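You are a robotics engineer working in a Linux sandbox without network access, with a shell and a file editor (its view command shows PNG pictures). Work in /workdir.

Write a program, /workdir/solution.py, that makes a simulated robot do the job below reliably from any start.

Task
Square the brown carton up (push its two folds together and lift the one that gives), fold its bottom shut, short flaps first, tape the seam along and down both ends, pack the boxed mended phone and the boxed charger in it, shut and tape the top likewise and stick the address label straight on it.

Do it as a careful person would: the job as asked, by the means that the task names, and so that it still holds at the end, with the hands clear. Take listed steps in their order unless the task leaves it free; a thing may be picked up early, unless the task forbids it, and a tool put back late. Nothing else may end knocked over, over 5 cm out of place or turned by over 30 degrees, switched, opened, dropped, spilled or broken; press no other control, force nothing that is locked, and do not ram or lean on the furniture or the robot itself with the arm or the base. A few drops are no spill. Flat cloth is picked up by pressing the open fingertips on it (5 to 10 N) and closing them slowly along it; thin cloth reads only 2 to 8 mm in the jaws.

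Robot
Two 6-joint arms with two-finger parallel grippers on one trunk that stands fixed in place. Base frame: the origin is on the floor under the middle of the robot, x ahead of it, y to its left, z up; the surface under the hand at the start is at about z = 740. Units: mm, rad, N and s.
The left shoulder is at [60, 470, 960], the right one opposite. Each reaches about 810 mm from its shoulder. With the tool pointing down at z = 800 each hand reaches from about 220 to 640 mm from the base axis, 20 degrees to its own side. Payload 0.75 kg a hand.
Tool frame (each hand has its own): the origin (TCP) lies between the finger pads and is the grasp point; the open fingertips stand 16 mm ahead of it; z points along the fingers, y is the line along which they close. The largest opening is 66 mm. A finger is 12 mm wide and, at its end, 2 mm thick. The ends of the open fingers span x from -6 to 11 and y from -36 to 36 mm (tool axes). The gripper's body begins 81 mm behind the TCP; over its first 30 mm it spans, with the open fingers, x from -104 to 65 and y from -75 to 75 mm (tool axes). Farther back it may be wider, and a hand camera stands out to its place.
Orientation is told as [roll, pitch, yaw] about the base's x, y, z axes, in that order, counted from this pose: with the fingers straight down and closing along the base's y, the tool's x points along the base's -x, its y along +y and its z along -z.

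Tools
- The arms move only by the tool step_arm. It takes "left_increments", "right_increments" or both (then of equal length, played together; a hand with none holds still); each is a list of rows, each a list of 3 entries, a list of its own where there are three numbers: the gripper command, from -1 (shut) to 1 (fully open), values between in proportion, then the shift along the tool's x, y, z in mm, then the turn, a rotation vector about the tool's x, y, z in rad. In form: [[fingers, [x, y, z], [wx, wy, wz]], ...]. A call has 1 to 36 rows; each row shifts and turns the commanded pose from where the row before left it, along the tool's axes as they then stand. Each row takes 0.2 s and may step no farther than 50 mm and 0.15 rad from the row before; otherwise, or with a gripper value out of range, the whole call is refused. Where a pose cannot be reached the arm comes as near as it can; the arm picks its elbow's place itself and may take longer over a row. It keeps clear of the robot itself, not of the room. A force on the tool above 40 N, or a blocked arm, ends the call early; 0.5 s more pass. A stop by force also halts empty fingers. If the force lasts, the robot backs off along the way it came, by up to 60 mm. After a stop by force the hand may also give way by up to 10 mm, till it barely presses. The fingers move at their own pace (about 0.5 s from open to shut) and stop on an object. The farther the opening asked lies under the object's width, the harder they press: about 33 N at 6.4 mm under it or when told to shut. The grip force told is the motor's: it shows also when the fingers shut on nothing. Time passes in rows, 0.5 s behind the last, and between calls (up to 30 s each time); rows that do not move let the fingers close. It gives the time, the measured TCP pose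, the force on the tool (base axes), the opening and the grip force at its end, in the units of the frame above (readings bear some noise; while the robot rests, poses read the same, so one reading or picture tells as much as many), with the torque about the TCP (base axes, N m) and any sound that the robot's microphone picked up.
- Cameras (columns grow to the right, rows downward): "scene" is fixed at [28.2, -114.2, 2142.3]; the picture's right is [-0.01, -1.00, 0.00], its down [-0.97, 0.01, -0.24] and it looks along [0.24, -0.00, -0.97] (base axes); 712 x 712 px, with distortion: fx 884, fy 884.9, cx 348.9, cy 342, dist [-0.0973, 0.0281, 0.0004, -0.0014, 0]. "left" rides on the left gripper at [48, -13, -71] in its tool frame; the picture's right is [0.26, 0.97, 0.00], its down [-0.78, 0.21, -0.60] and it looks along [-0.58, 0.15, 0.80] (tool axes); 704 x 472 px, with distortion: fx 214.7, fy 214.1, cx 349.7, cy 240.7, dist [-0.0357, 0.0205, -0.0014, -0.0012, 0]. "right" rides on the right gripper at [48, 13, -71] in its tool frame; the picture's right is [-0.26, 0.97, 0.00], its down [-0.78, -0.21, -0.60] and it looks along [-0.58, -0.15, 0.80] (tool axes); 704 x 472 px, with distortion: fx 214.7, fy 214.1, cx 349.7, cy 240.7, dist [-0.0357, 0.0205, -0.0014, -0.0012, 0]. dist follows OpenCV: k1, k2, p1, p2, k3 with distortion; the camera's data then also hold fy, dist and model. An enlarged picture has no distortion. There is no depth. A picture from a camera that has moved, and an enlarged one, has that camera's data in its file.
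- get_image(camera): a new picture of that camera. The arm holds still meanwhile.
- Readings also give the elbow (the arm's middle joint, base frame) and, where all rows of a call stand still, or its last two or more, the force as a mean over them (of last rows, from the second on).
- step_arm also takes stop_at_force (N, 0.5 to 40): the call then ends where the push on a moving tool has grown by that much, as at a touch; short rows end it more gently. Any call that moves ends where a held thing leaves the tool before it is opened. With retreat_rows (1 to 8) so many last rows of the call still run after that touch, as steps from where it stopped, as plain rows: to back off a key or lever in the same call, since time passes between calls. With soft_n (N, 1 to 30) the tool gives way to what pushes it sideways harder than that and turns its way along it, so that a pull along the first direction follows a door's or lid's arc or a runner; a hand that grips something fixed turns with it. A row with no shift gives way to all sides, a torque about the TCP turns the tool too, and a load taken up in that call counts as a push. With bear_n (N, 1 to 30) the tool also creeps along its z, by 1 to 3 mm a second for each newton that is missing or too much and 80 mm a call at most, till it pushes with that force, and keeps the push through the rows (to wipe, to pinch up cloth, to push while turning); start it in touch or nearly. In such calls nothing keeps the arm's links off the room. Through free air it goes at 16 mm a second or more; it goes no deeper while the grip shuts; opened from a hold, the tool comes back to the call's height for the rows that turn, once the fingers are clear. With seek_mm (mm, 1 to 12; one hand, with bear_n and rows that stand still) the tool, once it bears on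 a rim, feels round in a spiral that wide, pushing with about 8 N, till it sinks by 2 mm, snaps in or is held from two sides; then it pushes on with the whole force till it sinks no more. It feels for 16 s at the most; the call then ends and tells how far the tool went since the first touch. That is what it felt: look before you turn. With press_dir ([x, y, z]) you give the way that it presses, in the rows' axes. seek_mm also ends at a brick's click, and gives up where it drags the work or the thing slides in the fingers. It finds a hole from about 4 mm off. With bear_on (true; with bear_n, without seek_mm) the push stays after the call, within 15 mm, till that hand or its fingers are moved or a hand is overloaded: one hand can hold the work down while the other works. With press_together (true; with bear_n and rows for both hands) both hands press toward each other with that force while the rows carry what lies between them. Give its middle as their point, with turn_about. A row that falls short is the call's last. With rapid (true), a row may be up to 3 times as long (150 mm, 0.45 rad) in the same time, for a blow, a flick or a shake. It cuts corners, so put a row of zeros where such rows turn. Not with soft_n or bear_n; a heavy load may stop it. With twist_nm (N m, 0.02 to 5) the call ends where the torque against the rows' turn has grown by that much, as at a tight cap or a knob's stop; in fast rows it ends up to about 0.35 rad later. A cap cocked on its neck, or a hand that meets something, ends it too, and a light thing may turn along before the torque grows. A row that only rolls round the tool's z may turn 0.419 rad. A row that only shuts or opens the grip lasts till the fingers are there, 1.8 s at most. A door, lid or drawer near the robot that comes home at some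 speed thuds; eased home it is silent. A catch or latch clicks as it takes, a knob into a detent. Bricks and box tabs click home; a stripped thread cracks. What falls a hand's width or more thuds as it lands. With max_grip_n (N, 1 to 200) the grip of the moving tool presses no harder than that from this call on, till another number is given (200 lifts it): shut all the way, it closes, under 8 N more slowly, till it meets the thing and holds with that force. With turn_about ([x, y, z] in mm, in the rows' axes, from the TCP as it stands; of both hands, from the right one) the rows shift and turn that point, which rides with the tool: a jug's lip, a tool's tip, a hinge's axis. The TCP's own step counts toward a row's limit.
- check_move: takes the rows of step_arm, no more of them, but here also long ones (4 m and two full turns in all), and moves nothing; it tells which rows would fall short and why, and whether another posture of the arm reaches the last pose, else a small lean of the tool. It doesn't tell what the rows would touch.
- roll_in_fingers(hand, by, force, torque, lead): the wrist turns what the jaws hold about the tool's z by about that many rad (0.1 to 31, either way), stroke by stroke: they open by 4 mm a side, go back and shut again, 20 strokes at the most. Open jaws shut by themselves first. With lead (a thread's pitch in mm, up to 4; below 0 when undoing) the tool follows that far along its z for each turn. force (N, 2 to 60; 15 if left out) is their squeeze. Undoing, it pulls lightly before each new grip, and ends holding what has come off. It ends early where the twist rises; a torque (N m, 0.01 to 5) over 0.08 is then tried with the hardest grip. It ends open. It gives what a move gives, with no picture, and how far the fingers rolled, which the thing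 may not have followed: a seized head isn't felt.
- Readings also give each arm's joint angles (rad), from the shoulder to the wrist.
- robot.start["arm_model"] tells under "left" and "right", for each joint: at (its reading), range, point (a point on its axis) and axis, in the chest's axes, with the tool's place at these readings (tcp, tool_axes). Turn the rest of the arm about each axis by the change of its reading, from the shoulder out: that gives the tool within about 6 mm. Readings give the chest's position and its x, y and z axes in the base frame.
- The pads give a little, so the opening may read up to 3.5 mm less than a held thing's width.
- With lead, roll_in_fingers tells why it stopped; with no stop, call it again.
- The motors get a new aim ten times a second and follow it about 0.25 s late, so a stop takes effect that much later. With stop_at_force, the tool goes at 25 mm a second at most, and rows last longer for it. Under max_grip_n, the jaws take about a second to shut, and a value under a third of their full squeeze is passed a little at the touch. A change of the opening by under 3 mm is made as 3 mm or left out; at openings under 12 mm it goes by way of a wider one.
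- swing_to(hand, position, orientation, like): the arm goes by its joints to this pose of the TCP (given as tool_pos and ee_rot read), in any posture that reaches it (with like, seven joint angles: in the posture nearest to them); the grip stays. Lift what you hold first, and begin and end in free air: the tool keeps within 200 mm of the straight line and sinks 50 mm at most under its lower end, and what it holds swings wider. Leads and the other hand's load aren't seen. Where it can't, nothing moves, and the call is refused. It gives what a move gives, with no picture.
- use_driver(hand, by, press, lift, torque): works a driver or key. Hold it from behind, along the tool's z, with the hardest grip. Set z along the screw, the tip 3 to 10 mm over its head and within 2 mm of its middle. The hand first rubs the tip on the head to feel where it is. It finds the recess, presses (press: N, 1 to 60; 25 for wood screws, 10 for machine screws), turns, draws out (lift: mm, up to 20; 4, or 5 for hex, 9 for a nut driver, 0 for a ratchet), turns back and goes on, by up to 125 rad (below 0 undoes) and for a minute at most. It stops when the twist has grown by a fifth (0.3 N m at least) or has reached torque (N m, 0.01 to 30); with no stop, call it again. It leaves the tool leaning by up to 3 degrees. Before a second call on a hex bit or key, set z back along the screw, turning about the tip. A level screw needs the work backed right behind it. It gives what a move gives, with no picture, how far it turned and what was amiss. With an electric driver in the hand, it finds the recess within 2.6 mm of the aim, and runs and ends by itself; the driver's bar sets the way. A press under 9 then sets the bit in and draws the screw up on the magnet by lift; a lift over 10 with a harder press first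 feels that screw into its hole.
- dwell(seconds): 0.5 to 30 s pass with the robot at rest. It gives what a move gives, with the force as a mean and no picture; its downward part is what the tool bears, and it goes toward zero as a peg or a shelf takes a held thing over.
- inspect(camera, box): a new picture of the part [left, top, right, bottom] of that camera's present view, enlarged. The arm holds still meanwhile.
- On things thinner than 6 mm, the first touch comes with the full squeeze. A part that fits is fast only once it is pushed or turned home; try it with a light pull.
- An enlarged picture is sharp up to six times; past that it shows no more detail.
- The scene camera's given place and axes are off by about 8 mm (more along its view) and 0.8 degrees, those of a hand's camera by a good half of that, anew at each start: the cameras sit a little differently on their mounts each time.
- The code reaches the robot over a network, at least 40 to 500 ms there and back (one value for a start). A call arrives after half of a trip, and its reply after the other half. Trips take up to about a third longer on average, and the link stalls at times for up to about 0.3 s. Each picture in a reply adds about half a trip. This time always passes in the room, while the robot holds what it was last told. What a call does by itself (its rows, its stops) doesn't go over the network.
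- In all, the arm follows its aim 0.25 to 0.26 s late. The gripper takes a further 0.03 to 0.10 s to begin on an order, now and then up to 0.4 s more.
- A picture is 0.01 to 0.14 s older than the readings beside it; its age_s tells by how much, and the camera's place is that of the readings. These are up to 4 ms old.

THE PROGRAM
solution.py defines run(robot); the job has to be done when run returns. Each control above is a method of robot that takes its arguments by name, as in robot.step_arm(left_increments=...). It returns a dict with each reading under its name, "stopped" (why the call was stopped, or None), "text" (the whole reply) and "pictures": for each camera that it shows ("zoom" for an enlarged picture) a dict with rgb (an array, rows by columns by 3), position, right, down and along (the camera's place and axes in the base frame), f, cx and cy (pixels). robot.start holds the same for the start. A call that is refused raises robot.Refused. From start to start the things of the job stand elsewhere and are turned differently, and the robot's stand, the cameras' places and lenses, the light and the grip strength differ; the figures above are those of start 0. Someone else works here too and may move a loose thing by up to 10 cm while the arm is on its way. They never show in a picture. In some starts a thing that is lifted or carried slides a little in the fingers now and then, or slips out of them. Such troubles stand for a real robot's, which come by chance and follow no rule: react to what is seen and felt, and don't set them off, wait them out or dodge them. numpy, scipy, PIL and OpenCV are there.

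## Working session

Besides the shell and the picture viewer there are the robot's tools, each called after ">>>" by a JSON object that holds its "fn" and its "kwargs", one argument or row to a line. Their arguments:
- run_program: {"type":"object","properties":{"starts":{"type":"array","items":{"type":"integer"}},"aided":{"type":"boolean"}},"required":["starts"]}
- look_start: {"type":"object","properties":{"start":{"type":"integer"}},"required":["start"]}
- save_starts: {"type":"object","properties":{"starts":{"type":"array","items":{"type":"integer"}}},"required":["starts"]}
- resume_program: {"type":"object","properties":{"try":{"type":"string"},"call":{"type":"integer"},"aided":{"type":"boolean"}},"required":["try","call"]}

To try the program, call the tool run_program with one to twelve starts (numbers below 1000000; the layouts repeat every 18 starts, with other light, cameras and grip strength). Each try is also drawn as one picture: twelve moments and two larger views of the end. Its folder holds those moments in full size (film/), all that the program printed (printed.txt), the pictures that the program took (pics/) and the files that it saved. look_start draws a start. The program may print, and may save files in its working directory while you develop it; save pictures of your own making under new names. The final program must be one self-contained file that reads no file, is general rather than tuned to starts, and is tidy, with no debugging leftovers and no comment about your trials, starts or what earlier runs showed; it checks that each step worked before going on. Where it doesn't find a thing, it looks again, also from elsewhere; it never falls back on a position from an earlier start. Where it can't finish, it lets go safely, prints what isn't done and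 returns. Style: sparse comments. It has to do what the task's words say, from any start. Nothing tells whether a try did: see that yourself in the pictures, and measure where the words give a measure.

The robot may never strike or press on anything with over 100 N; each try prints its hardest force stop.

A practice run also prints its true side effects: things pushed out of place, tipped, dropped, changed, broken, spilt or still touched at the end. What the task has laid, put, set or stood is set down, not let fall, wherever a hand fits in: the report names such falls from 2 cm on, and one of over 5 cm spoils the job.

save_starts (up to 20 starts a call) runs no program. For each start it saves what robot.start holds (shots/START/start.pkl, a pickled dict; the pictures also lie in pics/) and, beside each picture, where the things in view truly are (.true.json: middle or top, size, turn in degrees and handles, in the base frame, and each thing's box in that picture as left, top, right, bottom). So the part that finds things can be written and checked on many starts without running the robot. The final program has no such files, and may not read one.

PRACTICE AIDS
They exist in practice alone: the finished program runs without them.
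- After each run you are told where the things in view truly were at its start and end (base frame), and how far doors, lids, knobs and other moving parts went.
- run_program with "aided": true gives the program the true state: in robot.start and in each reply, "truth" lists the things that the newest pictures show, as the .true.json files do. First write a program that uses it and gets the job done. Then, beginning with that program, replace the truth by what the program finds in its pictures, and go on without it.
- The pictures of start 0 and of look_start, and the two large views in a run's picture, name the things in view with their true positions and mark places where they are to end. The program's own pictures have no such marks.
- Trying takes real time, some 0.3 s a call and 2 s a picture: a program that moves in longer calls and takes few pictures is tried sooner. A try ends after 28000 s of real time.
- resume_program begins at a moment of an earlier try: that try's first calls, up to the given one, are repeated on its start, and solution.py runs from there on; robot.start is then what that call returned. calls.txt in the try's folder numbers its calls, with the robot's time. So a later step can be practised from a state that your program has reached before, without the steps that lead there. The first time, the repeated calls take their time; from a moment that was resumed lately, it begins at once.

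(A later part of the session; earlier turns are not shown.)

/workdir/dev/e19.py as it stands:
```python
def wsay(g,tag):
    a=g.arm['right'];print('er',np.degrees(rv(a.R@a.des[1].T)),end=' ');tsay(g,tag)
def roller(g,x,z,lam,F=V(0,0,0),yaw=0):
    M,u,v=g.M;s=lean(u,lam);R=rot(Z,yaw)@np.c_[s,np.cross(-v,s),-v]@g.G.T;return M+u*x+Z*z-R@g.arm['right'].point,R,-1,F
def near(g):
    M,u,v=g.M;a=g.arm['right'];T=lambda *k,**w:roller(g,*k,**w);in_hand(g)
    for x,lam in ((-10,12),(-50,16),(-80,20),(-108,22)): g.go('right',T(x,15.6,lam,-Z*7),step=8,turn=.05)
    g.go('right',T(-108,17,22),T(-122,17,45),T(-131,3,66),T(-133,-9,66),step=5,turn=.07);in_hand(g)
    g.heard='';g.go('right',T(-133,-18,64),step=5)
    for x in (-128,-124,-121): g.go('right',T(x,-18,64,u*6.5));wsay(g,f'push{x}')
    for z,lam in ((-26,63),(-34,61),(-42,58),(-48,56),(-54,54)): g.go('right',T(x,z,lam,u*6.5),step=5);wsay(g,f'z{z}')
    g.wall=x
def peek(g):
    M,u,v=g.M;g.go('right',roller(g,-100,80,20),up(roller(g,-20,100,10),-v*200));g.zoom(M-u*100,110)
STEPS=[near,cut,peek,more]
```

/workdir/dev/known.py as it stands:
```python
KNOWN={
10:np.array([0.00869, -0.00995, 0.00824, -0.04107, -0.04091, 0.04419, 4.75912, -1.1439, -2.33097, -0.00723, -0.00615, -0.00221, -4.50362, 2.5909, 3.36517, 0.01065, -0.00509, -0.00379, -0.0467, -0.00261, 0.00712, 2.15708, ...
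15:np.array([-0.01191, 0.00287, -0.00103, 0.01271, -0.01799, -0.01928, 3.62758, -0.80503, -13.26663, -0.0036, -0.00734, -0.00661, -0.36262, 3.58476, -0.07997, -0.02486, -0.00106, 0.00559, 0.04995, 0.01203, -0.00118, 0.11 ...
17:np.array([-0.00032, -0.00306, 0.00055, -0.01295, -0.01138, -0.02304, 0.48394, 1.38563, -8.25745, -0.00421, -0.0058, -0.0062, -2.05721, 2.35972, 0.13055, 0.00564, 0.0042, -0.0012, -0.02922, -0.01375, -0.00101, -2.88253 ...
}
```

View /workdir/pics/m.png

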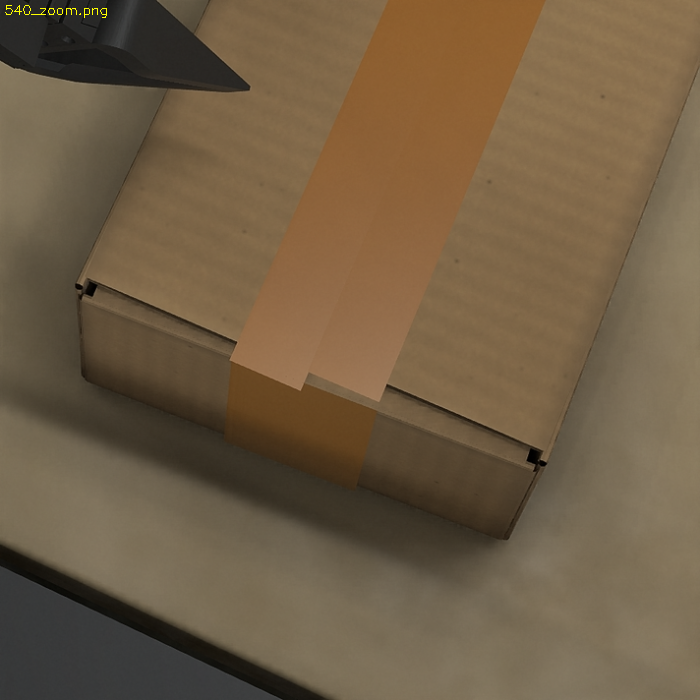

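```bash
cd /workdir
ls -la . dev; cat b.sh
```

```text
.:
total 120
drwxr-xr-x  8 agent agent  4096 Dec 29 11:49 .
drwxr-xr-x 22 root  root   4096 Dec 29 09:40 ..
drwxr-xr-x  2 agent agent  4096 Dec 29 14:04 __pycache__
-rwxr-xr-x  1 agent agent   461 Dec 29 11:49 b.sh
drwxr-xr-x  2 agent agent  4096 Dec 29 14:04 dev
-rw-r--r--  1 agent agent   649 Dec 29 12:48 mont.py
drwxr-xr-x  2 agent agent  4096 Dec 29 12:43 pics
drwxr-xr-x 66 agent agent  4096 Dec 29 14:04 runs
drwxr-xr-x 20 agent agent  4096 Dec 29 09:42 shots
-rw-r--r--  1 agent agent 69897 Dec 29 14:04 solution.py
drwxr-xr-x  3 agent agent  4096 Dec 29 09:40 start0

dev:
total 212
drwxr-xr-x 2 agent agent  4096 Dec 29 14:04 .
drwxr-xr-x 8 agent agent  4096 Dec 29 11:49 ..
-rw-r--r-- 1 agent agent  4312 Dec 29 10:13 cal.py
-rw-r--r-- 1 agent agent  3497 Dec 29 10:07 design.py
-rw-r--r-- 1 agent agent  1936 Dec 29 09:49 e1.py
-rw-r--r-- 1 agent agent   972 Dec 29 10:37 e10.py
-rw-r--r-- 1 agent agent   646 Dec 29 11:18 e11.py
-rw-r--r-- 1 agent agent  2443 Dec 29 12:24 e12.py
-rw-r--r-- 1 agent agent  4249 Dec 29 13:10 e13.py
-rw-r--r-- 1 agent agent   811 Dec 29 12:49 e14.py
-rw-r--r-- 1 agent agent  1725 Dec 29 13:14 e15.py
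-rw-r--r-- 1 agent agent  1704 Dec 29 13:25 e16.py
-rw-r--r-- 1 agent agent  3105 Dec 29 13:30 e17.py
-rw-r--r-- 1 agent agent  2745 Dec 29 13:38 e18.py
-rw-r--r-- 1 agent agent   962 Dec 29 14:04 e19.py
-rw-r--r-- 1 agent agent  1749 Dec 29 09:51 e2.py
-rw-r--r-- 1 agent agent  1368 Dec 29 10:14 e3.py
-rw-r--r-- 1 agent agent  2337 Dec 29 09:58 e4.py
-rw-r--r-- 1 agent agent   567 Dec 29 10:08 e5.py
-rw-r--r-- 1 agent agent  1063 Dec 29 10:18 e6.py
-rw-r--r-- 1 agent agent  1507 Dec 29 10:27 e7.py
-rw-r--r-- 1 agent agent  1258 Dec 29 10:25 e8.py
-rw-r--r-- 1 agent agent  1606 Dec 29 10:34 e9.py
-rw-r--r-- 1 agent agent  4439 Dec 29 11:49 fake.py
-rw-r--r-- 1 agent agent  1311 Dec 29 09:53 fit1.py
-rw-r--r-- 1 agent agent  1102 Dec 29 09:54 fit2.py
-rw-r--r-- 1 agent agent  1391 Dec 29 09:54 fit3.py
-rw-r--r-- 1 agent agent  1614 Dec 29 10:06 fit4.py
-rw-r--r-- 1 agent agent  1265 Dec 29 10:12 fit5.py
-rw-r--r-- 1 agent agent  1461 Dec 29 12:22 geo.py
-rw-r--r-- 1 agent agent  1414 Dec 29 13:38 geo2.py
-rw-r--r-- 1 agent agent   994 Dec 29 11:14 h.py
-rw-r--r-- 1 agent agent  1084 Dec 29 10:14 known.py
-rw-r--r-- 1 agent agent  1653 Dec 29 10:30 lay.py
-rw-r--r-- 1 agent agent  2035 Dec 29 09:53 lib0.py
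-rw-r--r-- 1 agent agent 10740 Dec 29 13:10 lib1.py
-rw-r--r-- 1 agent agent   399 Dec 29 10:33 off.py
-rw-r--r-- 1 agent agent  3858 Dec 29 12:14 plan.py
-rw-r--r-- 1 agent agent  3909 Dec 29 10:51 s1.py
-rw-r--r-- 1 agent agent  1593 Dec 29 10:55 s2.py
-rw-r--r-- 1 agent agent  2953 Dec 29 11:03 s3.py
-rw-r--r-- 1 agent agent  2325 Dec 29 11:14 s4.py
-rw-r--r-- 1 agent agent  2039 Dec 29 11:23 s5.py
-rw-r--r-- 1 agent agent  1566 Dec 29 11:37 s6.py
-rw-r--r-- 1 agent agent  1849 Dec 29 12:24 s7.py
-rw-r--r-- 1 agent agent  3203 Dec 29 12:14 s8.py
-rw-r--r-- 1 agent agent  1076 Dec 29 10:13 t_cal.py
-rw-r--r-- 1 agent agent  3434 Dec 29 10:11 t_cal2.py
#!/bin/bash
cd /workdir; R="RESUME=None"
if [ "$1" = -r ]; then
  f=$(find runs/$2* -name "mark_$3.pkl" | head -1)
  R=$(python3 -c "
import base64,pickle,sys
n,c,st=pickle.load(open('$f','rb'));print('RESUME=%r'%base64.b64encode(pickle.dumps(('$4' or n,c,st))));print('call',c,file=sys.stderr)")
  shift 4
fi
(cat dev/lib0.py dev/lib1.py dev/cal.py dev/known.py dev/plan.py "$@"; echo "$R"; cat dev/h.py) > solution.py; python3 -m py_compile solution.py; date
```

```bash
cd /workdir && cat dev/lib0.py dev/lib1.py
```

```text
import numpy as np, json, cv2
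from scipy.spatial.transform import Rotation as Rot
R0=np.diag([-1.,1,-1])
np.set_printoptions(precision=1,suppress=True,linewidth=200)
def toR(e): return Rot.from_euler('xyz',e).as_matrix()@R0
def toE(R): return Rot.from_matrix(R@R0).as_euler('xyz')
def V(*a): return np.array(a,float)
def unit(v): return np.asarray(v,float)/np.linalg.norm(v)
def rot(axis,deg): return Rot.from_rotvec(unit(axis)*np.radians(deg)).as_matrix()
X,Y,Z=np.eye(3)
def rv(R): return Rot.from_matrix(R).as_rotvec()
def Rx(a): c,s=np.cos(a),np.sin(a); return np.array([[1,0,0],[0,c,-s],[0,s,c]])
def Ry(a): c,s=np.cos(a),np.sin(a); return np.array([[c,0,s],[0,1,0],[-s,0,c]])
def Rz(a): c,s=np.cos(a),np.sin(a); return np.array([[c,-s,0],[s,c,0],[0,0,1]])
SH={'left':V(60,470,960),'right':V(60,-470,960)}
SG={'left':V(-1,1,1,-1,1,-1),'right':np.ones(6)}
JI=[0,1,3,4,5,6]
LO=V(-3.054,-1.815,0.035,-3.054,-1.832,-3.054);HI=V(3.054,1.221,3.106,3.054,2.199,3.054)
def fk(h,q,full=False):
    R1=Rz(q[0]);R2=R1@Ry(q[1]);e=SH[h]+R2@V(59.55,0,300);R3=R2@Ry(q[2]);w=e+R3@V(0,0,300)
    R4=R3@Rz(q[3]);R5=R4@Ry(q[4]);R=R5@Rz(q[5]);p=w+R[:,2]*199.8
    if full: return p,R,[SH[h],SH[h],e,w,w,w],[Z,R1[:,1],R1[:,1],R3[:,2],R4[:,1],R[:,2]]
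    return p,R
def wrap(a): return (a+np.pi)%(2*np.pi)-np.pi
def ik(h,p,R,near):
    w=p-R[:,2]*199.8-SH[h];q0=np.arctan2(w[1],w[0]);r=np.hypot(w[0],w[1]);d=np.linalg.norm(w)
    a=np.hypot(59.55,300);off=np.arctan2(59.55,300)
    c=np.clip((d*d-a*a-300**2)/(2*a*300),-1,1);b=np.arccos(c)
    q1=np.arctan2(r,w[2])-np.arctan2(300*np.sin(b),a+300*c)-off;q2=b+off
    M=(Rz(q0)@Ry(q1+q2)).T@R
    q4=np.arccos(np.clip(M[2,2],-1,1));q3=np.arctan2(M[1,2],M[0,2]);q5=np.arctan2(M[2,1],-M[2,0])
    out=[]
    for s in ((q3,q4,q5),(q3+np.pi,-q4,q5+np.pi)):
        q=V(q0,q1,q2,*s);q[[3,5]]=near[[3,5]]+wrap(q[[3,5]]-near[[3,5]]);out.append(q)
    return min(out,key=lambda q:np.abs(q-near).sum())
def jac(h,q):
    p,R,P,A=fk(h,q,True)
    return np.array([np.r_[np.cross(a,p-o),a] for o,a in zip(P,A)]).T
import pickle
TIP=16.0
def aim(z,y):
    z=unit(z);y=unit(y-z*(np.dot(y,z)));return np.c_[np.cross(y,z),y,z]
def gravity(h,q):
    p,R,P,A=fk(h,q,True);e,w=P[2],P[3]
    ms=[(0.8,(SH[h]+e)/2,1),(0.9,(e+w)/2,2),(0.9,w+R[:,2]*90,5)]
    return V(*[sum(m*np.cross(x-P[j],-9.81e-3*Z)@A[j] for m,x,k in ms if k>=j) for j in range(6)])
def band(h,q,weight=0,push=V(0,0,0),point=V(0,0,0)):
    g=gravity(h,q);w=np.r_[-Z*weight-push,np.cross(fk(h,q)[1]@point,-push-Z*weight*.38)]@jac(h,q)/1000
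    return (V(.0036,.0154,.005,.006,.007,.005)+g*V(0,.0035,.0028,.012,.0065,0)+w*V(.004,.0075,.005,.009,.01,.01),
            V(-.0034,-.0085,-.0133,-.004,-.005,-.005)+g*V(0,.0015,.003,.011,.006,0)+w*V(.004,.002,.003,.012,.01,.01))
def slerp(Ra,Rb,t): return Ra@Rot.from_rotvec(rv(Ra.T@Rb)*t).as_matrix()
class Arm:
    weight=0;push=V(0,0,0);point=V(0,0,16)
    def __init__(s,h): s.h=h;s.grip=1.0;s.y=np.zeros(15);s.side=np.full(6,.5)
    def fk(s,q): p,R=fk(s.h,q+s.y[:6]);return p+s.y[12:],R
    def ik(s,p,R,near): return ik(s.h,p-s.y[12:],R,near+s.y[:6])-s.y[:6]
    def margin(s,way,q):
        m=9
        for i,w in enumerate(way):
            q=s.ik(w[0],w[1],q)
            m=min(m,(q-LO).min(),(HI-q).min(),q[2]-.36,abs(q[4])+.1)
        return m
    def posture(s,way):
        """Joint angles at the way's first pose from which all of it stays within the joints' ranges."""
        q=s.ik(way[0][0],way[0][1],s.qd);other=q*V(1,1,1,1,-1,1)+V(0,0,0,np.pi,0,np.pi)
        both=[np.r_[p[:3],wrap(p[3:])] for p in (q,other)]
        return max(both,key=lambda p:min(s.margin(way,p),.25)-.01*np.abs(p-s.qd).sum())
class Failed(Exception): pass
class Rig:
    heard=''
    def enter(s,h,way):
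        a=s.arm[h];q=a.posture(way);m=a.margin(way,q)
        if m<.2: print('margin',h,round(m,2),q.round(2).tolist())
        if m<0: raise Failed(f'the {h} arm cannot reach')
        s.swing(h,way[0][0],way[0][1],like=q)
    def __init__(s,robot):
        s.robot=robot;s.seen={};s.arm={h:Arm(h) for h in SH};s.read(robot.start)
        for a in s.arm.values():
            a.cmd=fk(a.h,a.q-np.mean(band(a.h,a.q),0)*0);a.des=(a.p,a.R);a.qd=a.q.copy()
        s.x=np.zeros(36)
    def setcal(s,x):
        s.x=x
        for h,a in s.arm.items(): a.y=x[AT[h]:][:15];a.des=a.fk(a.qd)
        s.read(s.last)
    def read(s,r):
        if 'left_tool_pos' in r:
            for h,a in s.arm.items():
                a.raw=(V(*r[h+'_tool_pos']),toR(r[h+'_ee_rot']));a.q=ik(h,*a.raw,V(*r[h+'_joint angles'])[JI]*SG[h]);a.p,a.R=a.fk(a.q)
                a.f=V(*r[h+'_contact_force']);a.gap=r[h+'_finger_gap'];a.t=V(*r[h+'_ft_torque'])
            s.clock=r['clock']
        if r.get('heard'): s.heard+=r['heard']+' '
        if 'truth' in r: s.truth={t['name'].replace('brown carton ',''):t for t in r['truth']};s.seen.update(s.truth)
        if 'left_tool_pos' in r: s.last=r
        if 'scene' in r.get('pictures',{}): s.scene=r['pictures']['scene']
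        return r
    def swing(s,h,p,R,like=None):
        a=s.arm[h];q=a.ik(V(*p),R,a.qd if like is None else like);pc,Rc=fk(h,q);j=np.zeros(7);j[JI]=q*SG[h]
        r=s.read(s.robot.swing_to(hand=h,position=pc.tolist(),orientation=toE(Rc).tolist(),like=j.tolist()))
        a.cmd=(pc,Rc);a.side=np.clip(.5+(q-a.qd)/.002,0,1);a.des=(V(*p),R);a.qd=q
        if r['stopped']: print('swing stopped',r['stopped']);a.cmd=a.raw;a.des=(a.p,a.R);a.qd=a.q
        return r
    def play(s,paths,chunk=None,**kw):
        """paths: hand -> list of (p,R,grip), one for each row"""
        n=len(next(iter(paths.values())));cm={};chunk=chunk or (4 if any(s.arm[h].weight>3 for h in paths) else 36)
        for h,path in paths.items():
            a=s.arm[h];q=a.qd;side=a.side;out=[];bad=None
            for p,R,g,*F in path:
                qn=a.ik(p,R,q)
                if np.linalg.norm(a.fk(qn)[0]-p)>1 or (qn<LO).any() or (qn>HI).any() or np.abs(qn-q).max()>.4: bad=(h,p,qn.round(2).tolist())
                neg,pos=band(h,qn,a.weight,F[0] if F else a.push,a.point)
                side=np.clip(side+(qn-q)/0.002,0,1);q=qn
                out.append((*fk(h,q-(neg+(pos-neg)*side)),g,q,side))
            cm[h]=out
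            if bad: raise Failed(f'IK {bad}')
        for i in range(0,n,chunk):
            args={}
            for h in paths:
                p0,Ra=s.arm[h].cmd;rows=[];cm[h+'line']=[(p0,Ra)]
                for p,R,g,q,side in cm[h][i:i+chunk]:
                    d=Ra.T@(p-p0);w=rv(Ra.T@R)
                    d*=min(1,49.9/max(1e-9,np.linalg.norm(d)));w*=min(1,.1499/max(1e-9,np.linalg.norm(w)))
                    rows.append([float(g),d.tolist(),w.tolist()]);p0=p0+Ra@d;Ra=Ra@Rot.from_rotvec(w).as_matrix()
                    cm[h+'line'].append((p0,Ra))
                args[h+'_increments']=rows
            r=s.read(s.robot.step_arm(**args,**kw))
            k=len(rows)-1
            if r['stopped']:
                import re
                m=re.search(r'row (\d+)',r['stopped'])
                if m: k=int(m.group(1))-1
                if 'stop_at_force' not in kw or 'as was asked' not in r['stopped']: print('STOP',r['stopped'])
            for h in paths:
                a=s.arm[h];line=cm[h+'line'];a.cmd=line[k+1]
                a.des=paths[h][i+k][:2];a.grip=paths[h][i+k][2];a.push=(*paths[h][i+k],a.push)[3];a.qd,a.side=cm[h][i+k][3:]
                if r['stopped']:
                    u=line[k+1][0]-line[k][0];t=1+(a.p-a.des[0])@u/max(u@u,1e-6) if u@u>.01 else 1
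                    a.cmd=(line[k][0]+u*t,slerp(line[k][1],line[k+1][1],np.clip(t,0,1)))
                    if 'now the measured' in r['stopped']: a.cmd=fk(h,a.q-np.mean(band(h,a.q),0))
                    a.des=(a.p.copy(),a.R.copy());a.qd=a.q.copy()
            if r['stopped']:
                if 'passed its limit' in r['stopped'] or 'blocked' in r['stopped']: raise Failed(r['stopped'])
                break
        return r
    def line(s,h,way,step=30,turn=.11,n=None):
        a=s.arm[h];p0,Ra=a.des;g=a.grip;out=[];q=a.qd;F0=a.push
        for w in way:
            p=p0 if w[0] is None else V(*w[0]);R=Ra if len(w)<2 or w[1] is None else w[1]
            if len(w)>2: g=w[2]
            F=w[3] if len(w)>3 else V(0,0,0)
            k=n or max(1,int(np.ceil(max(np.linalg.norm(F-F0)/4,np.linalg.norm(p-p0)/step,np.linalg.norm(rv(Ra.T@R))/turn))))
            for more in range(4):
                rows=[(p0+(p-p0)*(i+1)/k,slerp(Ra,R,(i+1)/k),g,F0+(F-F0)*(i+1)/k) for i in range(k)];qs=[q]
                for r in rows: qs.append(a.ik(r[0],r[1],qs[-1]))
                jump=np.abs(np.diff(qs,axis=0)).max()
                if n or jump<.2: break
                k=int(np.ceil(k*min(jump/.17,2)))
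            out+=rows;p0,Ra,F0=p,R,F;q=qs[-1]
        return out
    def go(s,h,*way,step=30,turn=.11,**kw): return s.play({h:s.line(h,way,step,turn)},**kw)
    def both(s,L,R,step=30,turn=.11,**kw):
        P={'left':[],'right':[]};keep={h:(a.des,a.grip,a.qd,a.push) for h,a in s.arm.items()}
        for wl,wr in zip(L,R):
            n=max(len(s.line('left',[wl],step,turn)),len(s.line('right',[wr],step,turn)))
            for h,w in (('left',wl),('right',wr)):
                P[h]+=s.line(h,[w],n=n);s.arm[h].des=P[h][-1][:2];s.arm[h].grip,s.arm[h].push=P[h][-1][2:]
                for r in P[h][-n:]: s.arm[h].qd=s.arm[h].ik(r[0],r[1],s.arm[h].qd)
        for h,a in s.arm.items(): a.des,a.grip,a.qd,a.push=keep[h]
        return s.play(P,**kw)
    def sync(s,h): a=s.arm[h];s.swing(h,*a.des)
    def trim(s,h):
        a=s.arm[h];a.cmd=(a.cmd[0]+a.p-a.des[0],a.R@a.des[1].T@a.cmd[1])
    def touch(s,h,d,force=5,step=4):
        r=s.go(h,(s.arm[h].des[0]+d,),step=step,stop_at_force=force);return bool(r['stopped'])
    def fingers(s,h,g,**kw):
        s.arm[h].grip=g;return s.read(s.robot.step_arm(**{h+'_increments':[[g,[0,0,0],[0,0,0]]]},**kw))
    def pic(s,cam='scene'): return s.read(s.robot.get_image(camera=cam))['pictures'][cam]
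    def zoom(s,c,half,cam='scene'):
        P=s.scene;d=V(*c)-P['position'];z=d@P['along']
        u,v=P['cx']+P['f']*(d@P['right'])/z,P['cy']+P['f']*(d@P['down'])/z;k=half*P['f']/z
        H,W=P['rgb'].shape[:2];k=min(k,W/2-1);u=np.clip(u,k,W-k);v=np.clip(v,k,H-k)
        return s.read(s.robot.inspect(camera=cam,box=[int(u-k),int(v-k),int(u+k),int(v+k)]))['pictures']['zoom']
    def tip(s,h): a=s.arm[h];return a.p+a.R[:,2]*TIP
    def say(s,tag,*hands):
        t=s.truth;o=f'{tag} t={s.clock}'
        for h in hands: a=s.arm[h];o+=f' |{h[0]} {s.tip(h).round().astype(int).tolist()} e{(a.p-a.des[0]).round().astype(int).tolist()} F{a.f.round().astype(int).tolist()} g{a.gap}'
        c=t.get('brown carton')
        if c: o+=f" | box{c['centre']} y{c['yaw']} t{c['tilt']}"
        o+=' | '+' '.join(''.join(w[0] for w in k.split())+'='+str(v['now']) for k,v in sorted(t.items()) if 'now' in v and abs(v['now'])>1.5 and k!='back wall')
        print(o.replace(', ',',').replace('.0,',',').replace('.0]',']').replace('.0 ',' '))
def at(tip,R,*g): return (V(*tip)-R[:,2]*TIP,R,*g)
PARK={'left':V(.55,-.8,2.0,0,1.5,0),'right':V(-.55,-.8,2.0,0,1.5,0)}
VIEWS={'left':[[-.6,.52,.73,-.05,1.94,.54],[-.23,.25,1.87,-1.16,1.13,1.99],[.4,-.04,2.39,-.9,1.2,1.75],[.05,.24,1.79,-.88,1.35,-.54],
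  [-.53,.14,2.01,-1.44,.83,-1.12],[-.61,-.03,1.85,-.93,.36,.96],[-1.38,-.25,2.2,1.13,.75,-1.13],[-1.3,-.07,2.11,.88,1.01,-2.26]],
 'right':[[1.59,-.3,2.25,-1.17,1.43,1.36],[1.32,-.03,2.39,-1.59,.45,1.5],[.73,.36,1.11,-.44,1.96,2.03],[.42,.47,1.03,.87,1.6,.73],
  [.02,.27,1.85,.93,1.29,-1.7],[-.54,.08,2.33,1.12,1.63,.23],[.6,.07,2.16,1.46,.52,.83],[-.37,-.72,2.38,1.05,1.07,.39]]}
def joint_path(h,qa,qb,n): return [h.fk(qa+(qb-qa)*(i+1)/n) for i in range(n)]
def joints(g,goal,grip=None):
    n=2
    while True:
        P={h:[g.arm[h].des]+joint_path(g.arm[h],g.arm[h].qd,V(*q),n) for h,q in goal.items()}
        if all(np.linalg.norm(a[0]-b[0])<38 and np.linalg.norm(rv(a[1].T@b[1]))<.12 for p in P.values() for a,b in zip(p[1:],p[2:])) and all(np.abs(V(*q)-g.arm[h].qd).max()/n<.14 for h,q in goal.items()): break
        n+=1
    return g.play({h:[(p,R,g.arm[h].grip if grip is None else grip) for p,R in P[h][1:]] for h in P})

def frame(g):
    t=g.truth.get('brown carton') or g.seen['brown carton'];c=V(*t['centre']);yaw=np.radians(t['yaw']);u=V(np.cos(yaw),np.sin(yaw),0)
    return V(c[0],c[1],740),u,np.cross(Z,u)
def lean(d,al): return -Z*np.cos(np.radians(al))+d*np.sin(np.radians(al))
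def drag(g,goal,gyaw):
    c,u,v=frame(g);u2=rot(Z,gyaw)@X;k=110
    R=aim(-Z,-u);R2=aim(-Z,-u2);goal=V(*goal,740)
    g.swing('right',*at(c+u*k+Z*120,R));g.go('right',at(c+u*k+Z*25,R,1));g.go('right',at(c+u*k+Z*7,R),step=5);g.say('press','right')
    g.go('right',at(goal+u2*k+Z*7,R2),step=12);g.say('dragged','right');g.go('right',at(goal+u2*k+Z*80,R2))
```

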